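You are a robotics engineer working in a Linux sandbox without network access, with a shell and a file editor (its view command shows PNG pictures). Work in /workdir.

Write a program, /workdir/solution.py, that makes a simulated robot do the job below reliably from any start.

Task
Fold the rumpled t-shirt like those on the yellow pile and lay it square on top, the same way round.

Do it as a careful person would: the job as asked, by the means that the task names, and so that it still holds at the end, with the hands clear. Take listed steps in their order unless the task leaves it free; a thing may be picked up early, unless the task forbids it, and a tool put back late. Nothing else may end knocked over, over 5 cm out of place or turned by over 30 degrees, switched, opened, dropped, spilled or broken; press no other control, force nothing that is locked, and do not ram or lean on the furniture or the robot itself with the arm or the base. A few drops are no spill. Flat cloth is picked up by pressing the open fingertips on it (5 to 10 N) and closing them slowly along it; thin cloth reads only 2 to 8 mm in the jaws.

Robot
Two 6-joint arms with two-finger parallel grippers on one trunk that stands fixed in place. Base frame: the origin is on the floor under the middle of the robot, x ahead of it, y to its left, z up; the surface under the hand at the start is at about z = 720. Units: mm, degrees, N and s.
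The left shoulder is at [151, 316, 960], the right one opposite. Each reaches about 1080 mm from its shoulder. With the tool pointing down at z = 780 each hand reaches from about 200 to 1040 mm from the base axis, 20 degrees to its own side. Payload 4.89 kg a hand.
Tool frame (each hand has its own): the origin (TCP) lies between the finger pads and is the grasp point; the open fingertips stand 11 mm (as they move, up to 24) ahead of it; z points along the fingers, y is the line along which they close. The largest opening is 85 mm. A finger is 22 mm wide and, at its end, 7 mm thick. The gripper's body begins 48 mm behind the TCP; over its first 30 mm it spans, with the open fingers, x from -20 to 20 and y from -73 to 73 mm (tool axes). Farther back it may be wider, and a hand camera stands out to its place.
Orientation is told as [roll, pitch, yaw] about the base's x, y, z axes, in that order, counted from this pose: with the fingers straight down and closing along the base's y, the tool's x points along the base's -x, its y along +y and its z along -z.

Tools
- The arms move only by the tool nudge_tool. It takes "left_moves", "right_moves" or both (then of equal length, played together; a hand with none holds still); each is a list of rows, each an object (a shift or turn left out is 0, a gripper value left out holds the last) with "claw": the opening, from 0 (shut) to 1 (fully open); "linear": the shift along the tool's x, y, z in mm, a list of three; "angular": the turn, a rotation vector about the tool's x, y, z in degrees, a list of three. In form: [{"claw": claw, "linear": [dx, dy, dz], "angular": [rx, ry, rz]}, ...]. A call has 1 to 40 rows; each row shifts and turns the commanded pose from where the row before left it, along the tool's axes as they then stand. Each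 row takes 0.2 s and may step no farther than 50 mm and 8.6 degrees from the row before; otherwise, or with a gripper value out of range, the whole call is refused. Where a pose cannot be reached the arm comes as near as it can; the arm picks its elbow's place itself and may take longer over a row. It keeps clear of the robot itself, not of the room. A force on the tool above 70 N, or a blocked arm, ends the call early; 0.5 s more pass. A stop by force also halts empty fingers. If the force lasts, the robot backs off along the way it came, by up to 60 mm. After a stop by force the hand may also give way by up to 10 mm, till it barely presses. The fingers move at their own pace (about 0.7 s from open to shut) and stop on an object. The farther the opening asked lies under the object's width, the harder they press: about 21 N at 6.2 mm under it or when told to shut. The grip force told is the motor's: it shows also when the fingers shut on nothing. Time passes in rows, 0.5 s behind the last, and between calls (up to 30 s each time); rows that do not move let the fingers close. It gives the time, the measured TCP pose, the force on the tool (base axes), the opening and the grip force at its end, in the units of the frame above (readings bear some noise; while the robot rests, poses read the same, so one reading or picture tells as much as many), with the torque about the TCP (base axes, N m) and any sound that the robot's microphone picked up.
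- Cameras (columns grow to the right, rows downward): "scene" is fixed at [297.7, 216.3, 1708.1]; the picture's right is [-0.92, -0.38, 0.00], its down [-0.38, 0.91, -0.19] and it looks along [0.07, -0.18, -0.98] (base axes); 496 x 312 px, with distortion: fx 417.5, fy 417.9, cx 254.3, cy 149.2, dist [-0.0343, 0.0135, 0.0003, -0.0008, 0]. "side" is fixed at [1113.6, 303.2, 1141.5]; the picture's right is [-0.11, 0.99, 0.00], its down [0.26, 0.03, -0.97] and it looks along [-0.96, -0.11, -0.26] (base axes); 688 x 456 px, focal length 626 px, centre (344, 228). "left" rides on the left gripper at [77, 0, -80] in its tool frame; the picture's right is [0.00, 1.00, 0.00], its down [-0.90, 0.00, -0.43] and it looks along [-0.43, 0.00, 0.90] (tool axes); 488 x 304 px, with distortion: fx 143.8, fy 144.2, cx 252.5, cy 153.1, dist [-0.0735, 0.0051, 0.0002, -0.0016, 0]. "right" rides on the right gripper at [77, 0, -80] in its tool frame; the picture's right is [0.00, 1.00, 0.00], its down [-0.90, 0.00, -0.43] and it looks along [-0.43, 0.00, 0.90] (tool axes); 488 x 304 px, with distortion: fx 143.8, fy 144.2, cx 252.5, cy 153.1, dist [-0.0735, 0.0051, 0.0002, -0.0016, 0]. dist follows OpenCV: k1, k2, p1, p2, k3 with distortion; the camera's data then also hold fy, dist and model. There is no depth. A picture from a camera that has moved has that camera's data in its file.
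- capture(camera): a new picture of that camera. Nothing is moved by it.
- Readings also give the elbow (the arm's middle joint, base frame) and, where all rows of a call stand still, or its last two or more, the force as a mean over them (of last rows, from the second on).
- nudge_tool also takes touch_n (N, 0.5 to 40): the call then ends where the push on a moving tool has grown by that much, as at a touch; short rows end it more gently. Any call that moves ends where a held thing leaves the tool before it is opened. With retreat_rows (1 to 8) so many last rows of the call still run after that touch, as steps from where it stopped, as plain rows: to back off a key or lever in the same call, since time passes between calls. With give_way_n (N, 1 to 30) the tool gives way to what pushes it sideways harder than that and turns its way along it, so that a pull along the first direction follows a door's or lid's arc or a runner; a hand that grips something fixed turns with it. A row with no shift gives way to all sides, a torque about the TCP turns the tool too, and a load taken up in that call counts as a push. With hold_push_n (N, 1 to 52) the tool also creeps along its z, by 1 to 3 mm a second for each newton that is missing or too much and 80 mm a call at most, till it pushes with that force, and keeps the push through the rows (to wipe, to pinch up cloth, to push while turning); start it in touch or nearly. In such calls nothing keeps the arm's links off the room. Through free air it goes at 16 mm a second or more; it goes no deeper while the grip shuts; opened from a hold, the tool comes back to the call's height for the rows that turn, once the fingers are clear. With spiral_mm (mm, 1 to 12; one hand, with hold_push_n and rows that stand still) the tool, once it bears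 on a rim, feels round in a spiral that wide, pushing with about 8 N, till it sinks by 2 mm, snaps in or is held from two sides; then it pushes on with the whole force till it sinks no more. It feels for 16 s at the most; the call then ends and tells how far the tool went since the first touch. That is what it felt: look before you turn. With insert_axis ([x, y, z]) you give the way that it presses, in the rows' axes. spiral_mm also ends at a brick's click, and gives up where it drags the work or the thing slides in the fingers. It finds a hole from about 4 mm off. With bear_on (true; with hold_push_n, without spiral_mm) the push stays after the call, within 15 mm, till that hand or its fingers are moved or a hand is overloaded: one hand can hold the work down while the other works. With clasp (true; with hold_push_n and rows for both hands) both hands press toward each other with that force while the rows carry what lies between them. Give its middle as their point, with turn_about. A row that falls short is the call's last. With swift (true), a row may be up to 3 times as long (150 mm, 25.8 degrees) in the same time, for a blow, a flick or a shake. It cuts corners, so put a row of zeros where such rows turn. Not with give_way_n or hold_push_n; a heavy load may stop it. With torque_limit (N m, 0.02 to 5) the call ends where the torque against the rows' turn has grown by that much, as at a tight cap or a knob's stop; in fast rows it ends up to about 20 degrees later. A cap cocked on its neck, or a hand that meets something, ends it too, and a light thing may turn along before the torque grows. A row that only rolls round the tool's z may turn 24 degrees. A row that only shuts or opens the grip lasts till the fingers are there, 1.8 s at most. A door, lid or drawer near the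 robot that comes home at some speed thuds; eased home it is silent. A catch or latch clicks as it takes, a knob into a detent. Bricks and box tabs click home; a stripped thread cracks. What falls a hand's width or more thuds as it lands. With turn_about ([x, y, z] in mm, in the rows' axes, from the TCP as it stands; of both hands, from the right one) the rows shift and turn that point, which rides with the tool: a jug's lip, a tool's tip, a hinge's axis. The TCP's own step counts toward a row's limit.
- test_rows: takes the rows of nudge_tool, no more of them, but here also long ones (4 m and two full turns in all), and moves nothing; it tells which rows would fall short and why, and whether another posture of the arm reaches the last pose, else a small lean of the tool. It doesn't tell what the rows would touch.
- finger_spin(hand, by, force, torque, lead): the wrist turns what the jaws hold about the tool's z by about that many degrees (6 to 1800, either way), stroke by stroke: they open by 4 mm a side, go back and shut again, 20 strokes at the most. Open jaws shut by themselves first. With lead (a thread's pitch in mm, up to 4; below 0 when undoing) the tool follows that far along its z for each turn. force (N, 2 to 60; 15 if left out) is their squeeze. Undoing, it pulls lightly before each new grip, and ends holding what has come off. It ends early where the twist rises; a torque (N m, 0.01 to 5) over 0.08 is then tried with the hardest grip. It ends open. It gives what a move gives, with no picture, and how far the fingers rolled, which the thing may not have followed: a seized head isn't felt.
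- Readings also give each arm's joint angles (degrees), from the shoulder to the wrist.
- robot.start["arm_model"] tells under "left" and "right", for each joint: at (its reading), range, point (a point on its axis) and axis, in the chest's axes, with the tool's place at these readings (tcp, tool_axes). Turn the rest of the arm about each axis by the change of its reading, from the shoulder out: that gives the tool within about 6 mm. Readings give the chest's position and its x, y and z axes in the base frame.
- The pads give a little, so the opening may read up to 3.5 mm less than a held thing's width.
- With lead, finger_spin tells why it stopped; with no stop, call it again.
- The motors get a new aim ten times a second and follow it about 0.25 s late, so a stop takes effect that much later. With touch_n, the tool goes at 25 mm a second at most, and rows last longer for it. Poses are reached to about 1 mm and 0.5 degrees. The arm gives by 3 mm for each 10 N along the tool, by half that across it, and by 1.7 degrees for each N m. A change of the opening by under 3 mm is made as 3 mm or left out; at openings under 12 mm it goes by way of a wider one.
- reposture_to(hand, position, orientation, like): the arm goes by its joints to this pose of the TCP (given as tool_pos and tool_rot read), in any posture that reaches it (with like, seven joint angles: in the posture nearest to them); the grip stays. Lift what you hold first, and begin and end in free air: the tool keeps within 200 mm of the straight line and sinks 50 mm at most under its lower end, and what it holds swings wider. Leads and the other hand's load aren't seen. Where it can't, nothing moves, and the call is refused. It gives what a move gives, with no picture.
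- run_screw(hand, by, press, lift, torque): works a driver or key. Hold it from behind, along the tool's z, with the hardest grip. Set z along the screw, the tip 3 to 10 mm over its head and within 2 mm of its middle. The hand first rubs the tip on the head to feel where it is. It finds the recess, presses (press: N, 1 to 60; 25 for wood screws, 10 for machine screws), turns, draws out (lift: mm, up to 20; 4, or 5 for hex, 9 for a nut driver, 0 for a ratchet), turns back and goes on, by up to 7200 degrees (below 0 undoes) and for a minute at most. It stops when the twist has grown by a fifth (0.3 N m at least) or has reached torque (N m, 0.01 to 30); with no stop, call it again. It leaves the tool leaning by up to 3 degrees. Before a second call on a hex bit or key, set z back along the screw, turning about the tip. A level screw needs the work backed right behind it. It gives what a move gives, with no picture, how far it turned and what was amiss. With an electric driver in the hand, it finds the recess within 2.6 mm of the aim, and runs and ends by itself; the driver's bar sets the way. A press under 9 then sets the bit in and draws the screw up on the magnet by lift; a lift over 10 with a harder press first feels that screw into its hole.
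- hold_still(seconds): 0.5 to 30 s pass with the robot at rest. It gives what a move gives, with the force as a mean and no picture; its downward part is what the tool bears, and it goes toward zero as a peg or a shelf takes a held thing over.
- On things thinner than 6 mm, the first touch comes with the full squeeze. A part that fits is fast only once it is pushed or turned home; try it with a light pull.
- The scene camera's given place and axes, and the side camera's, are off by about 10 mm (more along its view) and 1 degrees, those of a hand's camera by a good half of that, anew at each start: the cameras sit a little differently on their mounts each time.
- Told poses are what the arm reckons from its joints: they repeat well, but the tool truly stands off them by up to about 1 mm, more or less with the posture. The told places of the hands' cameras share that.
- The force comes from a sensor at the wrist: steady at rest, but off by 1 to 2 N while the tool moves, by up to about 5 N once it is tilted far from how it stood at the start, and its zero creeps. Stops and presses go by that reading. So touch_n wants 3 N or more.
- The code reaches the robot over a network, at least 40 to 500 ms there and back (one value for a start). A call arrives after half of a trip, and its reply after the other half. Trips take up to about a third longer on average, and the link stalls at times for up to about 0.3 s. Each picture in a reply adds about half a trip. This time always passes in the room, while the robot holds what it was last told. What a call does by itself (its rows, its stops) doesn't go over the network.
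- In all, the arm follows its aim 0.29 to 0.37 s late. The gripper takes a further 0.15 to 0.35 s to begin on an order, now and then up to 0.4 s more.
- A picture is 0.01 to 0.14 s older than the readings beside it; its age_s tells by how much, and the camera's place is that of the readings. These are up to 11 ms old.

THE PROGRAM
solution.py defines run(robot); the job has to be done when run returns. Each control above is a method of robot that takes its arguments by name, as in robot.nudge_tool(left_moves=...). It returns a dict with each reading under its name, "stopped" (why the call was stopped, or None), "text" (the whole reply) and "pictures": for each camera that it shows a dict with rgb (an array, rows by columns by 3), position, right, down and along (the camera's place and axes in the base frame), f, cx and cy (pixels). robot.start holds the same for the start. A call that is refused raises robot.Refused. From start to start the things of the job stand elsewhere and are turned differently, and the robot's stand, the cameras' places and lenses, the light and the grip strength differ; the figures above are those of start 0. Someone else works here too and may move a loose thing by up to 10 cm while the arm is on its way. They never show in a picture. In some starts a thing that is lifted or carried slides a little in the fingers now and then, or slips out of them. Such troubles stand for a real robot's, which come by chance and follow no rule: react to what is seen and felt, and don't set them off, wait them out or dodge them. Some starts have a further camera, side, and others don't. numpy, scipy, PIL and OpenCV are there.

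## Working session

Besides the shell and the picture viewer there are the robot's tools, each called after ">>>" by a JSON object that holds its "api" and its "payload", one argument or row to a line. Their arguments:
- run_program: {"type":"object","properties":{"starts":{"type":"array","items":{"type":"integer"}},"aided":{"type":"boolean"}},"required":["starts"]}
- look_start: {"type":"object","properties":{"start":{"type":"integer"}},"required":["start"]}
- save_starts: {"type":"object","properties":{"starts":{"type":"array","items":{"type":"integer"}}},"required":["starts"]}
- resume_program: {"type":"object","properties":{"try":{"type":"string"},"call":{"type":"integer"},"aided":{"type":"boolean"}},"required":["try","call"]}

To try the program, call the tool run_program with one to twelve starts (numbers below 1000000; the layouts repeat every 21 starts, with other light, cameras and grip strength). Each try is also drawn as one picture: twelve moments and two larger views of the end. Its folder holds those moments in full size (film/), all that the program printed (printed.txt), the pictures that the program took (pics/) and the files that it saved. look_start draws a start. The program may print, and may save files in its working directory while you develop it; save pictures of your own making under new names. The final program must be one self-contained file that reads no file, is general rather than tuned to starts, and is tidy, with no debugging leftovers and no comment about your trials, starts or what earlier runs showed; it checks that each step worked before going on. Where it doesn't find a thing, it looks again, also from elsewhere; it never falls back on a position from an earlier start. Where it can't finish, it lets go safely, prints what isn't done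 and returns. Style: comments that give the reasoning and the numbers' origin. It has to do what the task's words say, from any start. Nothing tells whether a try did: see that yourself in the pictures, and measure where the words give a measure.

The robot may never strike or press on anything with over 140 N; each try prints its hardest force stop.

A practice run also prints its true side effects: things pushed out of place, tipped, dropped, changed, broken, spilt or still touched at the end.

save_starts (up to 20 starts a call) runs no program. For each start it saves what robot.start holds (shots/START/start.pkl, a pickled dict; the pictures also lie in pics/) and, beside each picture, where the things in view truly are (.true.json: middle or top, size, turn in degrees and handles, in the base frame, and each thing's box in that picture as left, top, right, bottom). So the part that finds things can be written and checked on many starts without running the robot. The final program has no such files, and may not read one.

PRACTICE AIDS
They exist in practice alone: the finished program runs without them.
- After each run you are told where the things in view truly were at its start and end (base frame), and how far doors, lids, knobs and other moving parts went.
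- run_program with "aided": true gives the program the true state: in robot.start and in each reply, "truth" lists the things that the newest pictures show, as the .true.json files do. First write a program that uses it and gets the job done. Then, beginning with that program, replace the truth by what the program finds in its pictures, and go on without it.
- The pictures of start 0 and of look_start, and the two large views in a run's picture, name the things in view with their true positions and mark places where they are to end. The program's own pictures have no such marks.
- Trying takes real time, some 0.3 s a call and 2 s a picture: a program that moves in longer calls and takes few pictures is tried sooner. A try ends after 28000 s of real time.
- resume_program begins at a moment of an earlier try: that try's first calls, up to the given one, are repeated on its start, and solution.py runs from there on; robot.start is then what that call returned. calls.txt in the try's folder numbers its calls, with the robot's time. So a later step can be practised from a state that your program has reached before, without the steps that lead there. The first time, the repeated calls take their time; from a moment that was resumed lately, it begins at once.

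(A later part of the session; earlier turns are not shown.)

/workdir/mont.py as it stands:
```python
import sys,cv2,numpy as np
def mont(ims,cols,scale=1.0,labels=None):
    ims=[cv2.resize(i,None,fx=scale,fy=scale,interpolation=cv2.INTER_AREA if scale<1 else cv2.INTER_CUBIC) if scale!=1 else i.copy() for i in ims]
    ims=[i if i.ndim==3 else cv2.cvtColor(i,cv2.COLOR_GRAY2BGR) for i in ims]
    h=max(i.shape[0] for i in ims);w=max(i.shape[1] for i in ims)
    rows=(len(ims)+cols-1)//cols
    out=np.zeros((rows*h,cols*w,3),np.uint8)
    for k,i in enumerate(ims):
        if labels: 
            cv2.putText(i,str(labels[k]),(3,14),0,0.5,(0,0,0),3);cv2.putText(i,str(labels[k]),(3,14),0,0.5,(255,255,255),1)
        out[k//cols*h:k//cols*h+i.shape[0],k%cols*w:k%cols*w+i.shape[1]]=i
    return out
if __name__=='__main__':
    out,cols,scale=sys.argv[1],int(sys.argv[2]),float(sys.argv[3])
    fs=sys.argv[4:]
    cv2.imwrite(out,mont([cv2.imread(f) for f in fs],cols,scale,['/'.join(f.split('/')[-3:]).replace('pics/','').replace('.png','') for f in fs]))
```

```bash
cd /workdir; ls -la --time-style=full-iso runs/004_start0 runs/004_start0/*/ | head -80; cat runs/004_start0/calls.txt | cut -c1-200; cut -c1-600 runs/004_start0/printed.txt
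```

```text
runs/004_start0:
total 852
drwxr-xr-x 4 agent agent   4096 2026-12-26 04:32:40.557175817 +0000 .
drwxr-xr-x 4 agent agent   4096 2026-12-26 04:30:54.505180579 +0000 ..
-rw-r--r-- 1 agent agent    337 1970-01-01 00:00:00.000000000 +0000 calls.txt
drwxr-xr-x 2 agent agent   4096 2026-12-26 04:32:40.529175818 +0000 film
-rw-r--r-- 1 agent agent 836107 1970-01-01 00:00:00.000000000 +0000 film.png
drwxr-xr-x 2 agent agent   4096 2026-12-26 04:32:20.149412518 +0000 pics
-rw-r--r-- 1 agent agent   8122 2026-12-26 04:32:21.189176686 +0000 printed.txt
-rw-r--r-- 1 agent agent   2097 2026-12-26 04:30:54.511813044 +0000 solution.py

runs/004_start0/film/:
total 2168
drwxr-xr-x 2 agent agent   4096 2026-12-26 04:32:40.529175818 +0000 .
drwxr-xr-x 4 agent agent   4096 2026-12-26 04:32:40.557175817 +0000 ..
-rw-r--r-- 1 agent agent 211723 1970-01-01 00:00:00.000000000 +0000 00_0s.png
-rw-r--r-- 1 agent agent 211723 1970-01-01 00:00:00.000000000 +0000 01_0s.png
-rw-r--r-- 1 agent agent 194379 1970-01-01 00:00:00.000000000 +0000 02_6s.png
-rw-r--r-- 1 agent agent 194379 1970-01-01 00:00:00.000000000 +0000 03_6s.png
-rw-r--r-- 1 agent agent 189891 1970-01-01 00:00:00.000000000 +0000 04_12s.png
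-rw-r--r-- 1 agent agent 189891 1970-01-01 00:00:00.000000000 +0000 05_12s.png
-rw-r--r-- 1 agent agent 189864 1970-01-01 00:00:00.000000000 +0000 06_19s.png
-rw-r--r-- 1 agent agent 189864 1970-01-01 00:00:00.000000000 +0000 07_19s.png
-rw-r--r-- 1 agent agent 154270 1970-01-01 00:00:00.000000000 +0000 08_23s.png
-rw-r--r-- 1 agent agent 154270 1970-01-01 00:00:00.000000000 +0000 09_23s.png
-rw-r--r-- 1 agent agent 154300 1970-01-01 00:00:00.000000000 +0000 10_23s.png
-rw-r--r-- 1 agent agent 154300 1970-01-01 00:00:00.000000000 +0000 11_23s.png

runs/004_start0/pics/:
total 2876
drwxr-xr-x 2 agent agent   4096 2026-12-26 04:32:20.149412518 +0000 .
drwxr-xr-x 4 agent agent   4096 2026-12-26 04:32:40.557175817 +0000 ..
-rw-r--r-- 1 agent agent    272 1970-01-01 00:00:00.000000000 +0000 000_left.json
-rw-r--r-- 1 agent agent 200820 1970-01-01 00:00:00.000000000 +0000 000_left.png
-rw-r--r-- 1 agent agent    270 1970-01-01 00:00:00.000000000 +0000 000_right.json
-rw-r--r-- 1 agent agent 230572 1970-01-01 00:00:00.000000000 +0000 000_right.png
-rw-r--r-- 1 agent agent    276 1970-01-01 00:00:00.000000000 +0000 000_scene.json
-rw-r--r-- 1 agent agent 196000 1970-01-01 00:00:00.000000000 +0000 000_scene.png
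-rw-r--r-- 1 agent agent    197 1970-01-01 00:00:00.000000000 +0000 000_side.json
-rw-r--r-- 1 agent agent 393538 1970-01-01 00:00:00.000000000 +0000 000_side.png
-rw-r--r-- 1 agent agent    273 1970-01-01 00:00:00.000000000 +0000 002_right.json
-rw-r--r-- 1 agent agent 213158 1970-01-01 00:00:00.000000000 +0000 002_right.png
-rw-r--r-- 1 agent agent    264 1970-01-01 00:00:00.000000000 +0000 004_right.json
-rw-r--r-- 1 agent agent 209436 1970-01-01 00:00:00.000000000 +0000 004_right.png
-rw-r--r-- 1 agent agent    276 1970-01-01 00:00:00.000000000 +0000 007_right.json
-rw-r--r-- 1 agent agent 229463 1970-01-01 00:00:00.000000000 +0000 007_right.png
-rw-r--r-- 1 agent agent    270 1970-01-01 00:00:00.000000000 +0000 010_left.json
-rw-r--r-- 1 agent agent 186633 1970-01-01 00:00:00.000000000 +0000 010_left.png
-rw-r--r-- 1 agent agent    276 1970-01-01 00:00:00.000000000 +0000 017_scene.json
-rw-r--r-- 1 agent agent 181975 1970-01-01 00:00:00.000000000 +0000 017_scene.png
-rw-r--r-- 1 agent agent    197 1970-01-01 00:00:00.000000000 +0000 018_side.json
-rw-r--r-- 1 agent agent 371899 1970-01-01 00:00:00.000000000 +0000 018_side.png
-rw-r--r-- 1 agent agent    273 1970-01-01 00:00:00.000000000 +0000 019_right.json
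-rw-r--r-- 1 agent agent 223338 1970-01-01 00:00:00.000000000 +0000 019_right.png
-rw-r--r-- 1 agent agent    273 1970-01-01 00:00:00.000000000 +0000 020_left.json
-rw-r--r-- 1 agent agent 218376 1970-01-01 00:00:00.000000000 +0000 020_left.png
1 2.6 s nudge_tool
2 2.7 s capture
3 3.9 s nudge_tool
4 4.0 s capture
5 6.2 s nudge_tool
6 6.3 s capture
7 8.8 s nudge_tool
8 10.6 s nudge_tool
9 10.7 s capture
10 12.1 s nudge_tool
11 13.3 s nudge_tool
12 19.0 s nudge_tool
13 22.6 s nudge_tool
14 22.7 s capture
15 22.8 s capture
16 23.0 s capture
17 23.1 s capture
18 23.3 s test_rows
['Refused', '__class__', '__delattr__', '__dict__', '__dir__', '__doc__', '__eq__', '__firstlineno__', '__format__', '__ge__', '__getattr__', '__getattribute__', '__getstate__', '__gt__', '__hash__', '__init__', '__init_subclass__', '__le__', '__lt__', '__module__', '__ne__', '__new__', '__reduce__', '__reduce_ex__', '__repr__', '__setattr__', '__sizeof__', '__static_attributes__', '__str__', '__subclasshook__', '__weakref__', '_answer', '_n', 'start']
[{'name': 'tour t-shirt', 'centre': [374.0, 290.0, 757.0], 'corners': [[469.0, 370.0, 725.0], [274.0, 293.0, 727.0], [276.0, 206.0, 728.0], [488.0, 277.0, 730.0]], 'top_z': 856.0, 'own_corners': [[342.0, 212.0, 722.0], [350.0, 305.0, 722.0], [476.0, 278.0, 721.0], [286.0, 255.0, 721.0]], 'lies_open': 0.17, 'neck': [464.0, 356.0, 727.0]}]
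go right [ 400. -330.  950.] 9 wall 2.0560834407806396 2.6 None [399.8, -330.2, 950.0] [0.5, 19.8, 0.0] []
t: 2.6
left_tool_pos: [356.9, 501.2, 1025.5]
left_tool_rot: [0.0, 0.0, 0.0]
left_contact_force: [0.6, -0.4, 0.4]
left_torque: [0.04, 0.08, 0.02]
left_opening: 85.1
left_grasp_force: 0.0
left_joint angles: [-41.2, -29.6, 0.0, 128.7, 99.1, 90.0, -41.1]
left_elbow: [-93.0, 276.9, 1330.0]
right_tool_pos: [399.8, -330.2, 950.0]
right_tool_rot: [0.5, 19.8, 0.0]
right_contact_force: [0.1, 0.4, -1.0]
right_torque: [-0.08, 0.07, -0.02]
right_opening: 85.1
right_grasp_force: 0.0
right_joint angles: [-6.4, -5.0, 0.0, 121.0, 96.2, 91.7, -6.0]
right_elbow: [24.0, -409.0, 1383.0]
right joints allow a turn about the tool's z of: [180.0, -170.0]
chest position: [-0.0, -0.2, 960.0]
chest axes: [[1.0, -0.0001, 0.0], [0.0001, 1.0, 0.0], [0.0, 0.0, 1.0]]
dict_keys(['stopped', 'text', 't', 'left_tool_pos', 'left_tool_rot', 'left_contact_force', 'left_torque', 'left_opening', 'left_grasp_force', 'left_joint angles', 'left_elbow', 'right_tool_pos', 'right_tool_rot', 'right_contact_force', 'right_torque', 'right_opening', 'right_grasp_force', 'right_joint angles', 'right_elbow', "right joints allow a turn about the tool's z of", 'chest position', 'chest axes', 'truth', 'pictures'])
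0.8310539722442627 taken [{'name': 'tour t-shirt', 'centre': [374.0, 290.0, 757.0], 'corners': [[469.0, 370.0, 725.0], [274.0, 293.0, 727.0], [276.0, 206.0, 728.0], [488.0, 277.0, 730.0]], 'top_z': 856.0, 'own_corners': [[342.0, 212.0, 722.0], [350.0, 305.0, 722.0], [476.0, 278.0, 721.0], [286.0, 255.0, 721.0]], 'lies_open': 0.17, 'neck': [464.0, 356.0, 727.0]}, {'name': 'folded tour t-shirt', 'centre': [370.0, -327.0, 772.0], 'size': [215.0, 244.0, 21.0], 'yaw': -76.0, 'tilt': 0, 'foot_top_z': [761.0, 782.0]}, {'name': 'folded tour t-shirt', 'centre': [370.0, -322.0, 751.0], 'size': [215.0, 2
go right [ 400. -330.  870.] 2 wall 0.9505541324615479 3.9 None [400.1, -330.3, 870.2] [0.1, 25.1, -0.2] []
go right [ 400. -130.  820.] 7 wall 1.2034831047058105 6.2 None [400.1, -130.2, 820.3] [-44.9, 0.1, -0.1] []
go right [ 400. -330. 1100.] 8 wall 2.0290188789367676 8.8 None [399.4, -330.2, 1099.6] [0.0, -0.1, 0.0] []
go left [370. 290. 950.] 5 wall 1.3878865242004395 10.6 None [370.2, 290.0, 949.9] [0.1, 19.9, -0.1] []
go left [370. 290. 900.] 3 wall 1.1141331195831299 12.1 None [369.9, 290.2, 900.5] [-0.1, -0.1, 0.0] []
go left [374. 290. 825.] 2 wall 3.6407835483551025 13.3 None [373.9, 290.3, 824.8] [-0.1, 0.0, -0.1] []
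go left [374. 290. 825.] 1 wall 36.19456887245178 19.0 None [373.8, 290.1, 824.7] [-0.1, -0.1, -0.1] []
t: 19.0
left_tool_pos: [373.8, 290.1, 824.7]
left_tool_rot: [-0.1, -0.1, -0.1]
left_contact_force: [0.1, -0.2, 0.1]
left_mean force: [0.21, -0.12, 0.15]
left_torque: [0.02, 0.02, 0.03]
left_opening: 6.4
left_grasp_force: 9.7
left_joint angles: [-0.8, -2.4, 0.0, 146.6, 144.3, 89.9, -0.9]
left_elbow: [42.2, 413.1, 1384.9]
right_tool_pos: [399.8, -330.4, 1100.2]
right_tool_rot: [0.1, -0.1, -0.1]
right_contact_force: [-0.2, 0.7, -0.7]
right_mean force: [-0.16, 0.79, -0.56]
right_torque: [-0.1, -0.04, -0.03]
right_opening: 85.1
right_grasp_force: 0.0
right_joint angles: [-7.7, -23.2, 0.0, 114.5, 91.4, 89.9, -7.6]
right_elbow: [-105.1, -391.2, 1351.0]
left joints allow a turn about the tool's z of: [170.0, -170.0]
chest position: [0.1, -0.1, 960.0]
chest axes: [[1.0, 0.0, 0.0], [0.0, 1.0, 0.0], [0.0, 0.0, 1.0]]
go left [ 450.  150. 1400.] 14 wall 25.543801307678223 22.6 None [449.4, 150.3, 1400.5] [-0.1, -0.3, -0.1] []
t: 22.6
left_tool_pos: [449.4, 150.3, 1400.5]
left_tool_rot: [-0.1, -0.3, -0.1]
left_contact_force: [0.3, 0.4, -0.9]
left_torque: [-0.04, 0.04, 0.01]
left_opening: 6.4
left_grasp_force: 9.8
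left_joint angles: [18.2, 8.2, 0.0, 40.0, 48.5, 90.0, 18.2]
left_elbow: [114.9, 394.0, 1380.9]
right_tool_pos: [399.8, -330.4, 1100.2]
right_tool_rot: [0.0, -0.1, -0.1]
right_contact_force: [0.3, 0.6, -0.3]
right_torque: [-0.1, 0.04, 0.0]
right_opening: 85.1
right_grasp_force: 0.0
right_joint angles: [-7.7, -23.2, 0.0, 114.5, 91.4, 89.9, -7.6]
right_elbow: [-105.1, -391.2, 1351.0]
left joints allow a turn about the tool's z of: [190.0, -150.0]
chest position: [0.1, -0.1, 960.0]
chest axes: [[1.0, 0.0, 0.0], [0.0, 1.0, 0.0], [0.0, 0.0, 1.0]] [{'name': 'tour t-shirt', 'centre': [441.0, 151.0, 1256.0], 'corners': [[424.0, 251.0, 1157.0], [340.0, 142.0, 1128.0], [485.0, 75.0, 1178.0], [546.0, 168.0, 1273.0]], 'top_z': 1419.0, 'own_corners': [[482.0, 122.0, 1184.0], [420.0, 137.0, 1237.0], [463.0, 203.0, 1121.0], [429.0, 86.0, 1093.0]], 'lies_open': 0.13, 'neck': [418.0, 239.0, 1153.0]}, {'name': 'folded tour t-shirt', 'centre': [370.0, -327.0, 772.0], 'size': [215.0, 244.0, 21.0], 'yaw': -76.0, 'tilt': 0, 'foot_top_z': [761.0, 782.0]}, {'name': 'folded tour t-shirt', 'ce
[{'name': 'tour t-shirt', 'centre': [443.0, 153.0, 1256.0], 'corners': [[435.0, 254.0, 1159.0], [344.0, 152.0, 1126.0], [484.0, 76.0, 1177.0], [547.0, 167.0, 1273.0]], 'top_z': 1419.0, 'own_corners': [[482.0, 121.0, 1184.0], [420.0, 139.0, 1237.0], [471.0, 205.0, 1123.0], [431.0, 92.0, 1091.0]], 'lies_open': 0.12, 'neck': [429.0, 244.0, 1154.0]}, {'name': 'folded tour t-shirt', 'centre': [370.0, -327.0, 772.0], 'size': [215.0, 244.0, 21.0], 'yaw': -76.0, 'tilt': 0, 'foot_top_z': [761.0, 782.0]}, {'name': 'folded tour t-shirt', 'centre': [370.0, -322.0, 751.0], 'size': [215.0, 244.0, 21.0], 'ya
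{'stopped': None, 'text': 'left hand would fall short: row 1 (row 1: joint 3 at its end (1 is at the shoulder); short by 789.0 mm and 0.0 degrees; no clear posture reaches the last pose from here)', 'left hand would fall short': 'row 1 (row 1: joint 3 at its end (1 is at the shoulder); short by 789.0 mm and 0.0 degrees; no clear posture reaches the last pose from here)', 'truth': [{'name': 'tour t-shirt', 'centre': [443.0, 151.0, 1256.0], 'corners': [[435.0, 252.0, 1158.0], [343.0, 148.0, 1127.0], [484.0, 75.0, 1178.0], [547.0, 165.0, 1273.0]], 'top_z': 1419.0, 'own_corners': [[481.0, 118.0, 1
```

View /workdir/runs/004_start0/film.png

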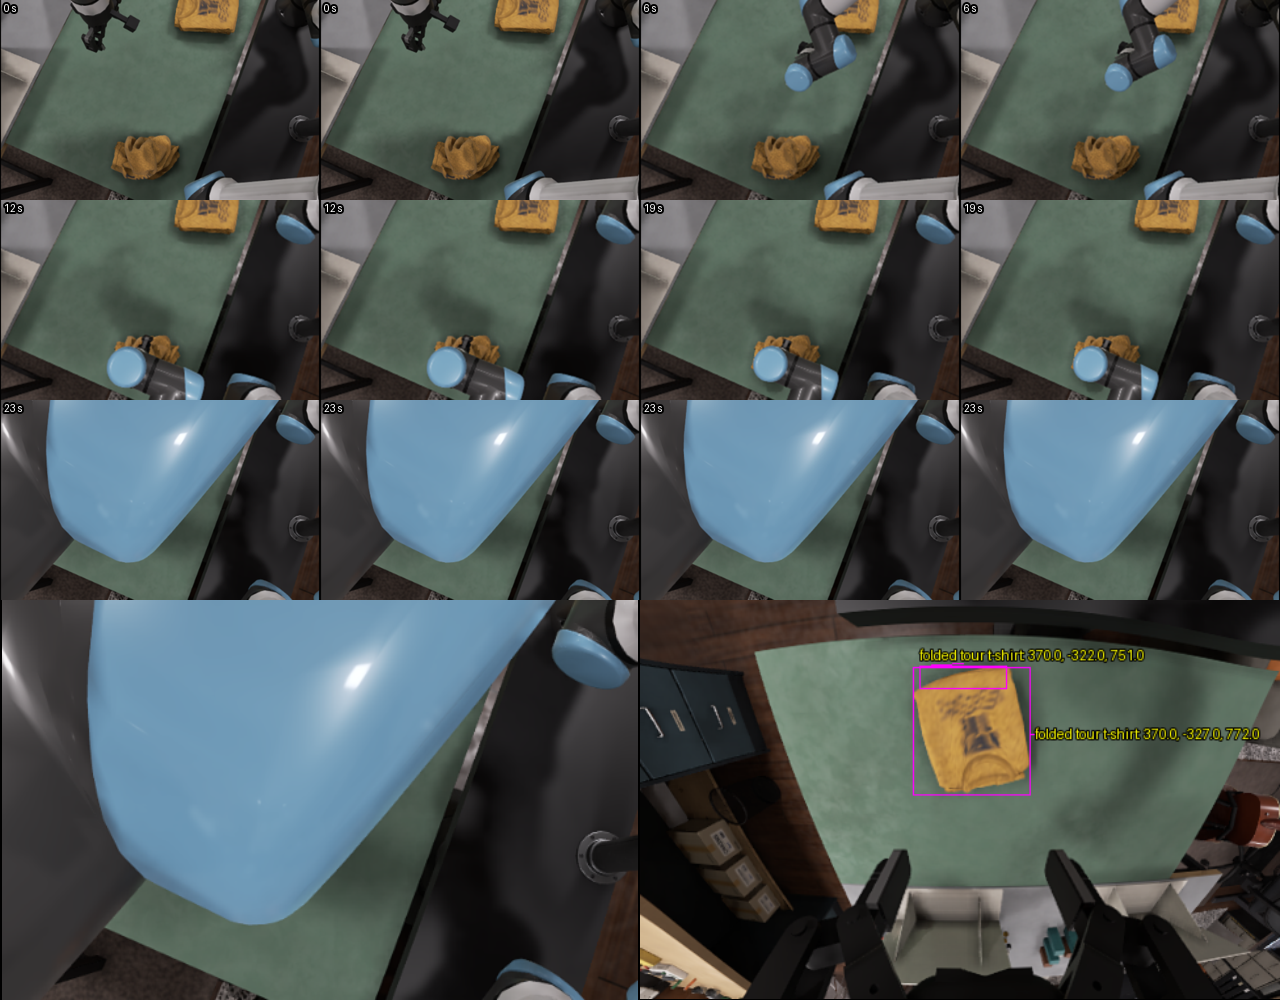

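```bash
cd /workdir; P=runs/004_start0/pics; python3 mont.py tmp/a.png 2 1.8 $P/002_right.png $P/004_right.png $P/007_right.png $P/010_left.png $P/020_left.png;  python3 mont.py tmp/b.png 2 1.3 $P/018_side.png shots/4/pics/000_side.png shots/9/pics/000_side.png shots/8/pics/000_side.png; python3 mont.py tmp/c.png 3 1 $(for i in 20 21 22 25 29 41 42 46 50; do echo shots/$i/pics/000_scene.png; done); for i in 20 21 22 25 29 41 42 46 50; do python3 -c "
import json,pickle
d=json.load(open('shots/$i/pics/000_scene.true.json'))
s=pickle.load(open('shots/$i/start.pkl','rb'))
t=d['things'][0]
print($i,len(d['things']),t['centre'],t['top_z'],t['neck'],t['lies_open'],s['left_tool_pos'],s['right_tool_pos'],s['pictures']['scene']['position'],s['pictures']['scene']['f'],list(s['pictures']))
"; done; grep -h -o '"folded tour t-shirt", "centre": [^}]*' shots/{4,8,25,29,46,50}/pics/*.true.json
```

```text
20 2 [479.0, 194.0, 757.0] 856.0 [571.0, 256.0, 727.0] 0.17 [408.1, 502.2, 1066.3] [560.9, -3.4, 1020.9] [  69.4   65.8 1982.1] 417.5 ['scene', 'right', 'left', 'side']
21 1 [374.0, 290.0, 757.0] 856.0 [464.0, 356.0, 727.0] 0.17 [411.6, 499.0, 1059.2] [560.5, 22.1, 1031.5] [ 488.7  190.9 1678. ] 417.5 ['scene', 'right', 'left', 'side']
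22 1 [443.0, 213.0, 757.0] 856.0 [471.0, 320.0, 727.0] 0.17 [403.5, 455.2, 1000.8] [465.6, 88.6, 1005.7] [ 300.7  175.8 1596.4] 417.5 ['scene', 'right', 'left', 'side']
25 1 [527.0, -144.0, 757.0] 856.0 [428.0, -95.0, 727.0] 0.17 [560.2, -10.9, 1076.9] [563.6, -496.0, 1054.4] [ 276.2  -87.5 1659.3] 341.0 ['scene', 'right', 'left', 'side']
29 1 [467.0, -234.0, 757.0] 856.0 [396.0, -149.0, 727.0] 0.17 [557.8, 52.1, 1028.3] [579.9, -560.8, 1077.3] [ 293.7 -174.6 1729.5] 373.1 ['scene', 'right', 'left', 'side']
41 2 [479.0, 194.0, 757.0] 856.0 [571.0, 256.0, 727.0] 0.17 [354.1, 496.8, 995.7] [560.5, 11.8, 999.1] [ 116.2  109.4 1616.3] 417.5 ['scene', 'right', 'left', 'side']
42 1 [374.0, 290.0, 757.0] 856.0 [464.0, 356.0, 727.0] 0.17 [414.2, 496.8, 1080.4] [559.7, 34.8, 1033.5] [ 328.1  191.  1682.2] 350.2 ['scene', 'right', 'left', 'side']
46 1 [527.0, -144.0, 757.0] 856.0 [428.0, -95.0, 727.0] 0.17 [560.4, -9.4, 1070.0] [471.1, -382.9, 995.2] [ 253.1 -108.9 1624.5] 417.5 ['scene', 'right', 'left', 'side']
50 1 [467.0, -234.0, 757.0] 856.0 [396.0, -149.0, 727.0] 0.17 [560.0, 22.0, 1047.4] [568.9, -489.6, 989.3] [ 136.5 -191.7 1630.9] 417.5 ['scene', 'right', 'left', 'side']
```

View /workdir/tmp/a.png

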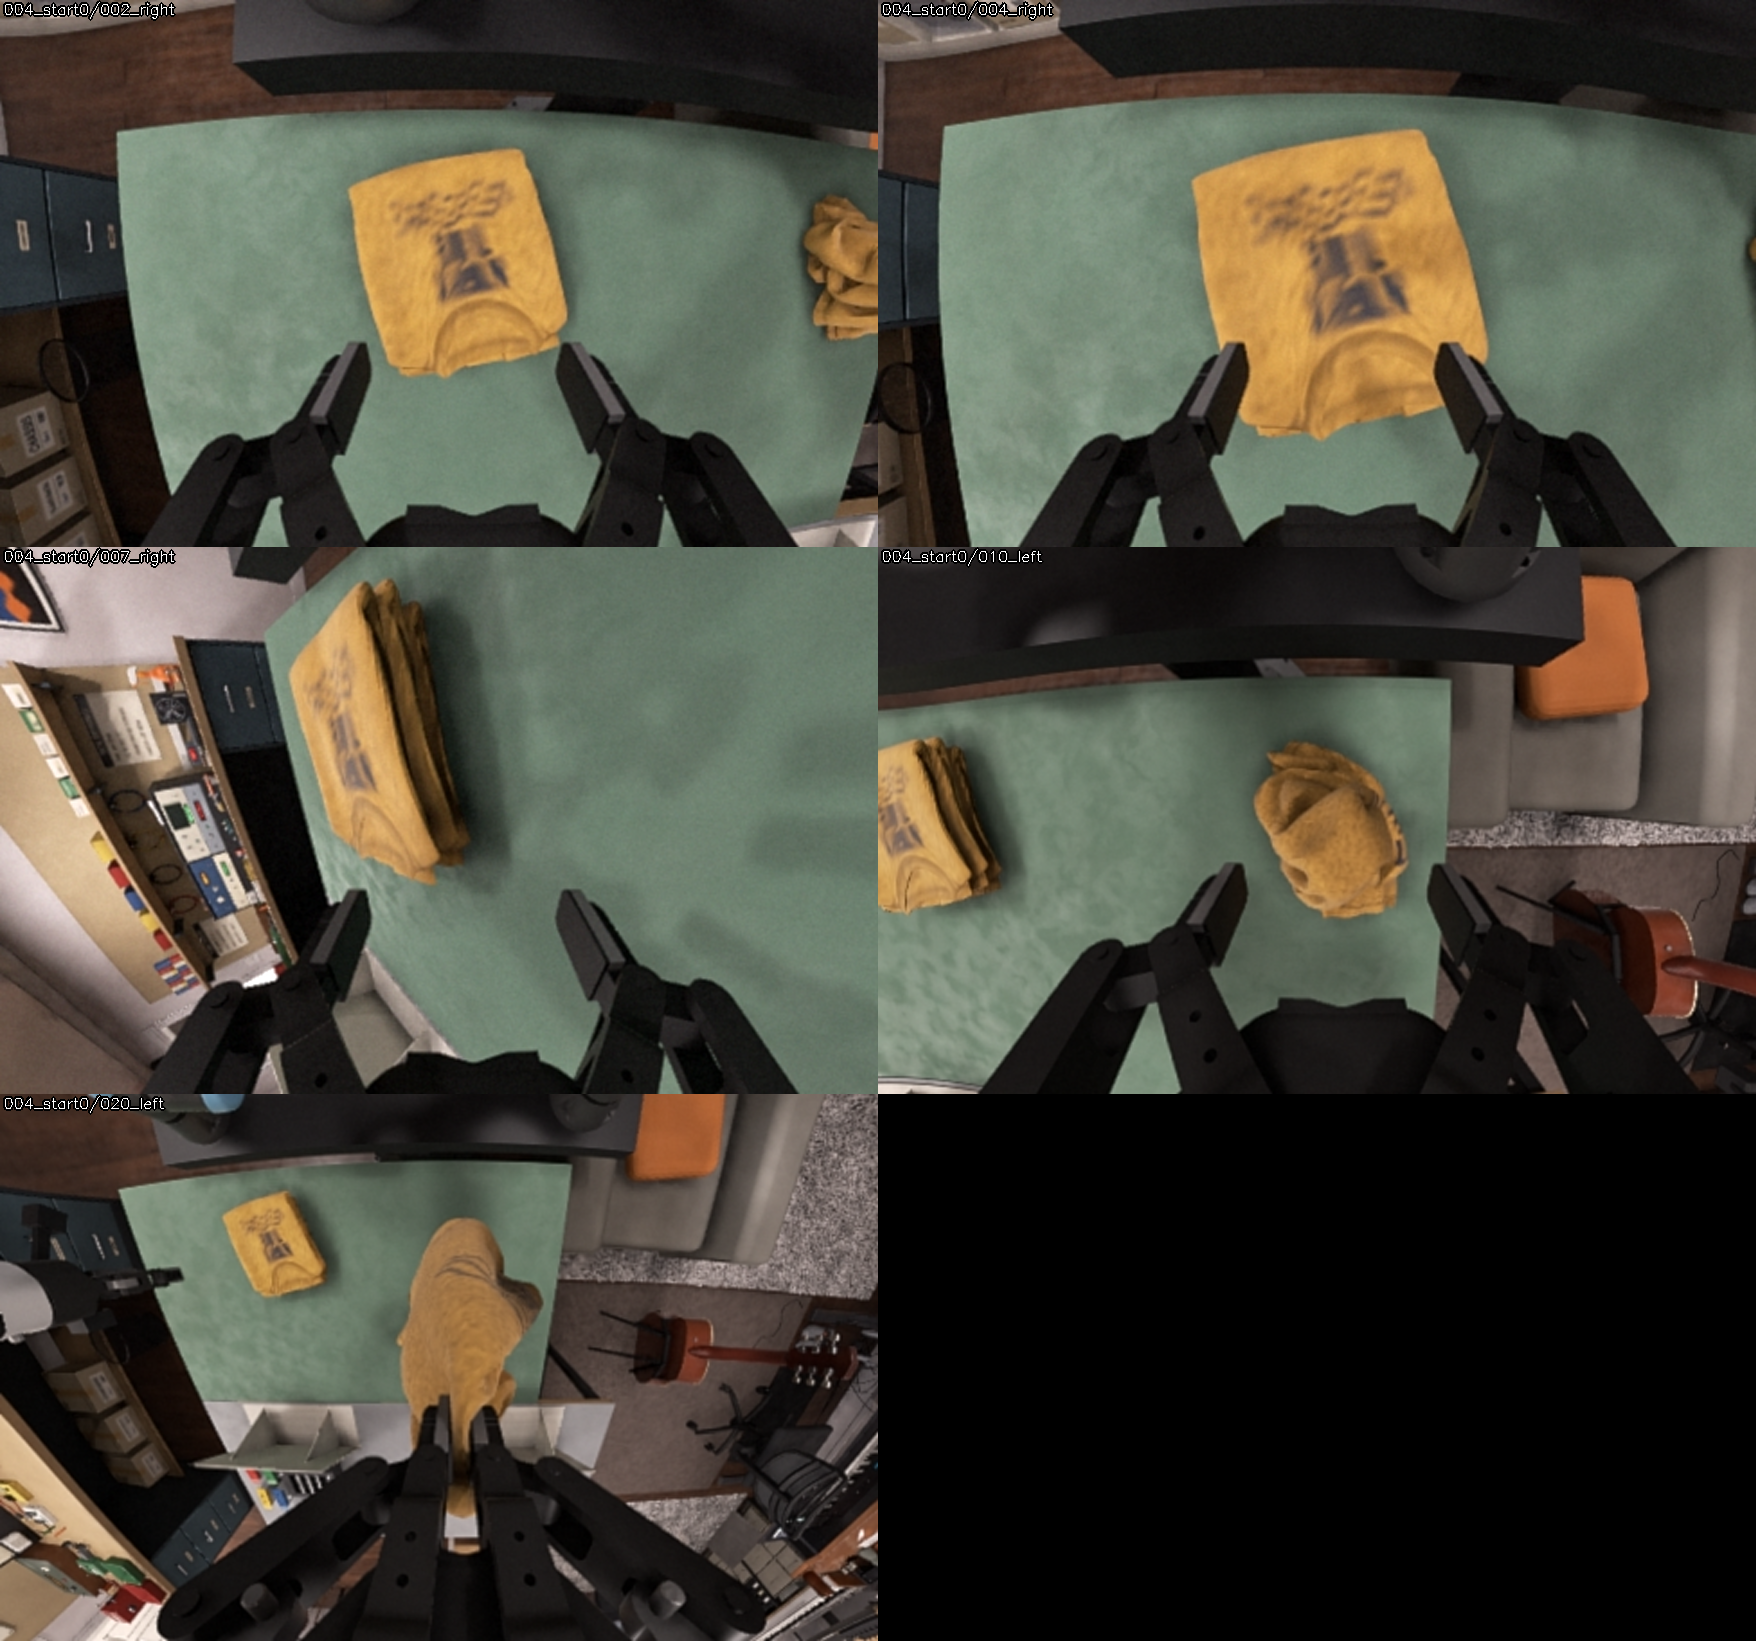

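View /workdir/tmp/b.png

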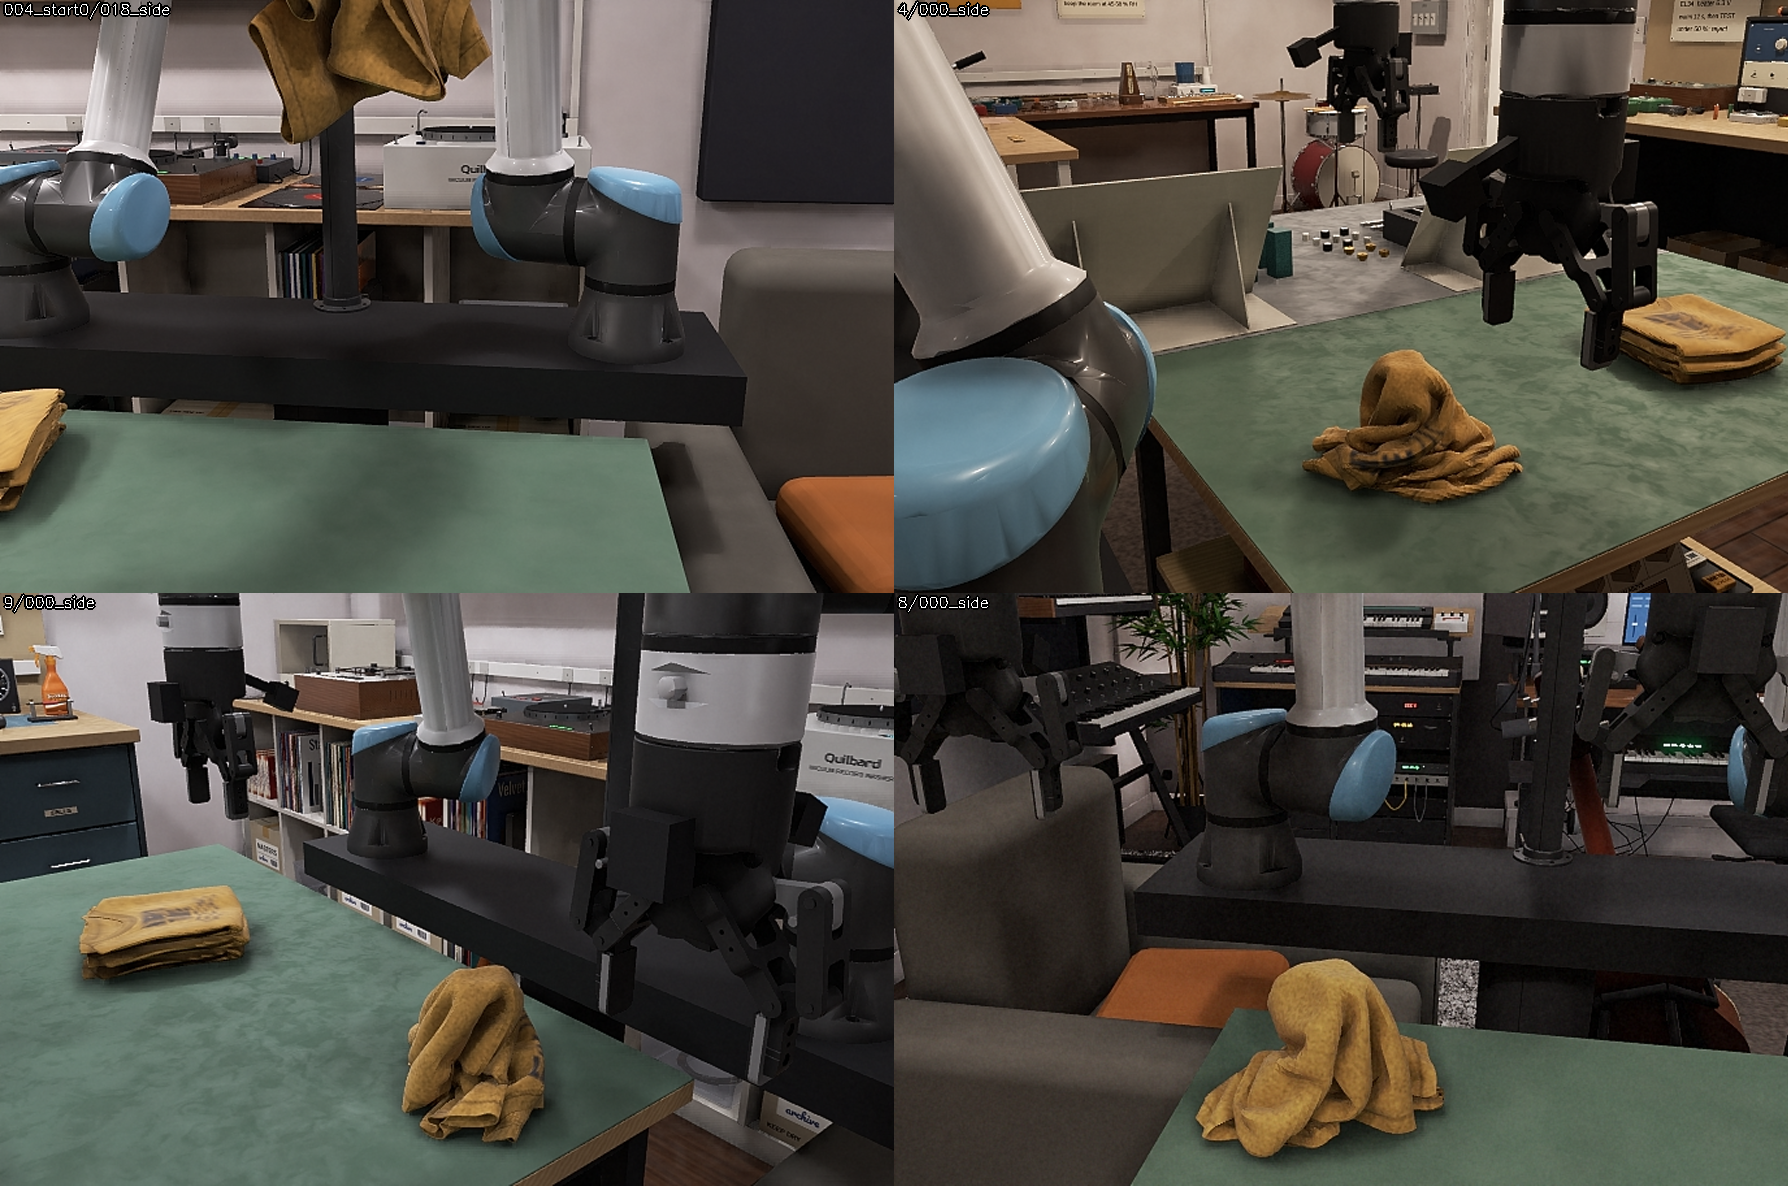

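```bash
cd /workdir; mkdir -p dev; cat > dev/core0.py <<'E'
import numpy as np, time, pickle, cv2
from scipy.spatial.transform import Rotation as Rot
R0=np.diag([-1.,1,-1]); HANDS=('left','right'); TZ=720.
def rot(rpy): return Rot.from_euler('xyz',rpy,degrees=True).as_matrix()@R0
def A(*a): return np.array(a,float)
def project(p,P):
    c=(np.asarray(P,float)-p['position'])@np.array([p['right'],p['down'],p['along']]).T
    z=np.maximum(c[...,2],1e-3); x=c[...,0]/z;y=c[...,1]/z
    k1,k2,p1,p2,k3=p.get('dist',np.zeros(5)); r2=x*x+y*y
    k=1+k1*r2+k2*r2*r2+k3*r2**3
    u=p['f']*(x*k+2*p1*x*y+p2*(r2+2*x*x))+p['cx'];v=p.get('fy',p['f'])*(y*k+p1*(r2+2*y*y)+2*p2*x*y)+p['cy']
    bad=(c[...,2]<1)|(r2>9)
    return np.where(bad,-1e3,u),np.where(bad,-1e3,v)
RES=2.;X1=1300;Y1=700
GX,GY=np.meshgrid(np.arange(X1,100,-RES),np.arange(Y1,-700,-RES),indexing='ij')
def ortho(p,z=722):
    u,v=project(p,np.stack([GX,GY,np.full_like(GX,z)],-1))
    return cv2.remap(p['rgb'],u.astype(np.float32),v.astype(np.float32),cv2.INTER_CUBIC)
def yellow(im):
    f=im.astype(float)+1;r,g,b=f[...,0],f[...,1],f[...,2]
    return (r>g*1.08)&(b<0.62*g)&(g>0.55*r)&(r>35)
def blob(m,near):
    n,l,st,c=cv2.connectedComponentsWithStats(cv2.morphologyEx(m.astype(np.uint8),cv2.MORPH_OPEN,np.ones((2,2),np.uint8)))
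    best=None
    for i in range(1,n):
        if st[i,4]<500: continue
        P=np.stack([GX[l==i],GY[l==i]],1); d=np.linalg.norm(P-near,axis=1).min()
        if best is None or d<best[0]: best=(d,P)
    return best[1]
class Rig:
    def __init__(s,r):
        s.r=r; s.o=r.start; s.n=0; s.t0=time.time(); s.truth=r.start.get('truth'); s.log=[]
    def p(s,h): return np.array(s.o[h+'_tool_pos'])
    def R(s,h): return rot(s.o[h+'_tool_rot'])
    def shirt(s):
        for t in s.truth or []:
            if t['name']=='tour t-shirt': return t
    def note(s,what,o):
        s.n+=1; s.truth=o.get('truth',s.truth)
        if 't' in o: s.o=o
        o_=s.o; t=s.shirt()
        print(f"#{s.n} {what} t={o_['t']} w={time.time()-s.t0:.0f} stop={o.get('stopped')}",*[f"{h[0]}:{np.round(o_[h+'_tool_pos']).astype(int).tolist()} {np.round(o_[h+'_tool_rot']).astype(int).tolist()} o{o_[h+'_opening']} g{o_[h+'_grasp_force']} F{o_[h+'_contact_force']}" for h in HANDS],flush=True)
        extra=[l for l in o['text'].split('\n') if not l.startswith(('t:','left_','right_','chest','left joints','right joints','taken'))]
        if extra: print('    ',extra)
    def tr(s):
        t=s.shirt()
        if t: print('   truth',np.array(t['own_corners']+[t['neck']]).astype(int).tolist(),t['lies_open'],t['top_z'])
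    def move(s,step=48,turn=8.3,name='move',**k):
        """k[hand] = list of (pos,R,claw[,rows]); legs are played together."""
        ways={h:k.pop(h) for h in HANDS if h in k}
        ways={h:(w if isinstance(w,list) else [w]) for h,w in ways.items()}
        cur={h:(s.p(h),s.R(h)) for h in ways}; rows={h:[] for h in ways}
        for i in range(max(map(len,ways.values()))):
            n=1;leg={}
            for h,w in ways.items():
                wp=w[i] if i<len(w) else (None,None,None)
                p=cur[h][0] if wp[0] is None else np.array(wp[0],float); R=cur[h][1] if wp[1] is None else wp[1]
                rv=Rot.from_matrix(cur[h][1].T@R).as_rotvec(degrees=True)
                n=int(max(n,np.ceil(np.linalg.norm(p-cur[h][0])/step),np.ceil(np.linalg.norm(rv)/turn),wp[3] if len(wp)>3 else 0))
                leg[h]=(p,R,rv,wp[2])
            for h,(p,R,rv,c) in leg.items():
                Rc=cur[h][1]
                for j in range(n):
                    row=dict(linear=(Rc.T@(p-cur[h][0])/n).tolist(),angular=(rv/n).tolist())
                    if c is not None: row['claw']=c
                    rows[h].append(row);Rc=Rc@Rot.from_rotvec(rv/n,degrees=True).as_matrix()
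                cur[h]=(p,R)
        N=len(next(iter(rows.values())))
        for a in range(0,N,40):
            o=s.r.nudge_tool(**{h+'_moves':r[a:a+40] for h,r in rows.items()},**k)
            s.note(f'{name}[{min(40,N-a)}]',o)
            if o['stopped']: break
        return o
    def rows(s,name,**k):
        o=s.r.nudge_tool(**k); s.note(name,o); return o
    def look(s,c):
        o=s.r.capture(camera=c); s.n+=1; s.truth=o.get('truth',s.truth)
        p=o['pictures'][c]; print(f'#{s.n} look',c); s.tr()
        pickle.dump(dict(p=p,truth=s.truth,o={k:v for k,v in s.o.items() if k!='pictures'}),open(f'look_{s.n:03d}_{c}.pkl','wb'))
        return p
    def pinch(s,spots,w=0.5,n=6,force=7):
        """spots[hand]=(xy,yaw)"""
        s.move(name='hover',**{h:[((*xy,max(s.p(h)[2],800)),rot([0,0,yaw]),w),((*xy,748),None,None)] for h,(xy,yaw) in spots.items()})
        s.rows('pinch',hold_push_n=force,**{h+'_moves':[{}]*2+[dict(claw=max(0,w*(1-(i+1)/n))) for i in range(n)] for h in spots})
E
cat > dev/e1.py <<'E'
def run(robot):
    b=Rig(robot); t=b.shirt(); c=A(*t['centre'])
    D=rot([0,0,0])
    b.move(left=[((c[0],c[1],950),D,1),((c[0],c[1],825),D,1)],right=[((450,-350,1100),D,1)])
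    b.move(name='shut',left=(None,None,0,4))
    # hang, then lay out as a rope towards the left hand's side
    b.move(left=[((c[0],c[1],1000),None,None),((520,-80,1080),None,None)])
    b.look('side')
    b.move(left=[((520,-80,1020),None,None),((520,120,850),None,None),((520,300,800),None,None)],right=[(None,None,None),(None,None,None),((450,-100,1050),rot([0,0,0]),None)])
    p=b.look('right'); b.look('scene')
    P=blob(yellow(ortho(p)),A(520,150))
    d=np.linalg.norm(P-b.p('left')[:2],axis=1); far=P[d>d.max()-25].mean(0); print('far',far,d.max())
    b.pinch({'right':(far,-90)})
    b.move(name='open',left=[(None,None,1,3),((450,450,1000),None,None)],right=[(None,None,None),(b.p('right')+A(0,0,100),None,None)])
    b.look('left')
    b.move(right=[((500,50,1200),None,None),((500,250,1400),None,None)],left=[((400,650,1000),None,None)])
    b.look('side')
    b.move(right=[((500,250,1330),None,None),((520,0,1000),None,None),((540,-300,860),None,None)],left=[(None,None,None),(None,None,None),((450,200,1050),rot([0,0,0]),None)])
    p=b.look('left'); b.look('scene')
    P=blob(yellow(ortho(p)),A(520,150))
    d=np.linalg.norm(P-b.p('right')[:2],axis=1); far=P[d>d.max()-25].mean(0); print('far',far,d.max())
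    b.pinch({'left':(far,90)})
    b.move(left=[(b.p('left')+A(0,0,100),None,None),((450,290,1150),None,None)],right=[(None,None,None),((450,-290,1150),None,None)])
    b.look('side')
E
cat dev/core0.py dev/e1.py > solution.py
```

```text
(no output)
```

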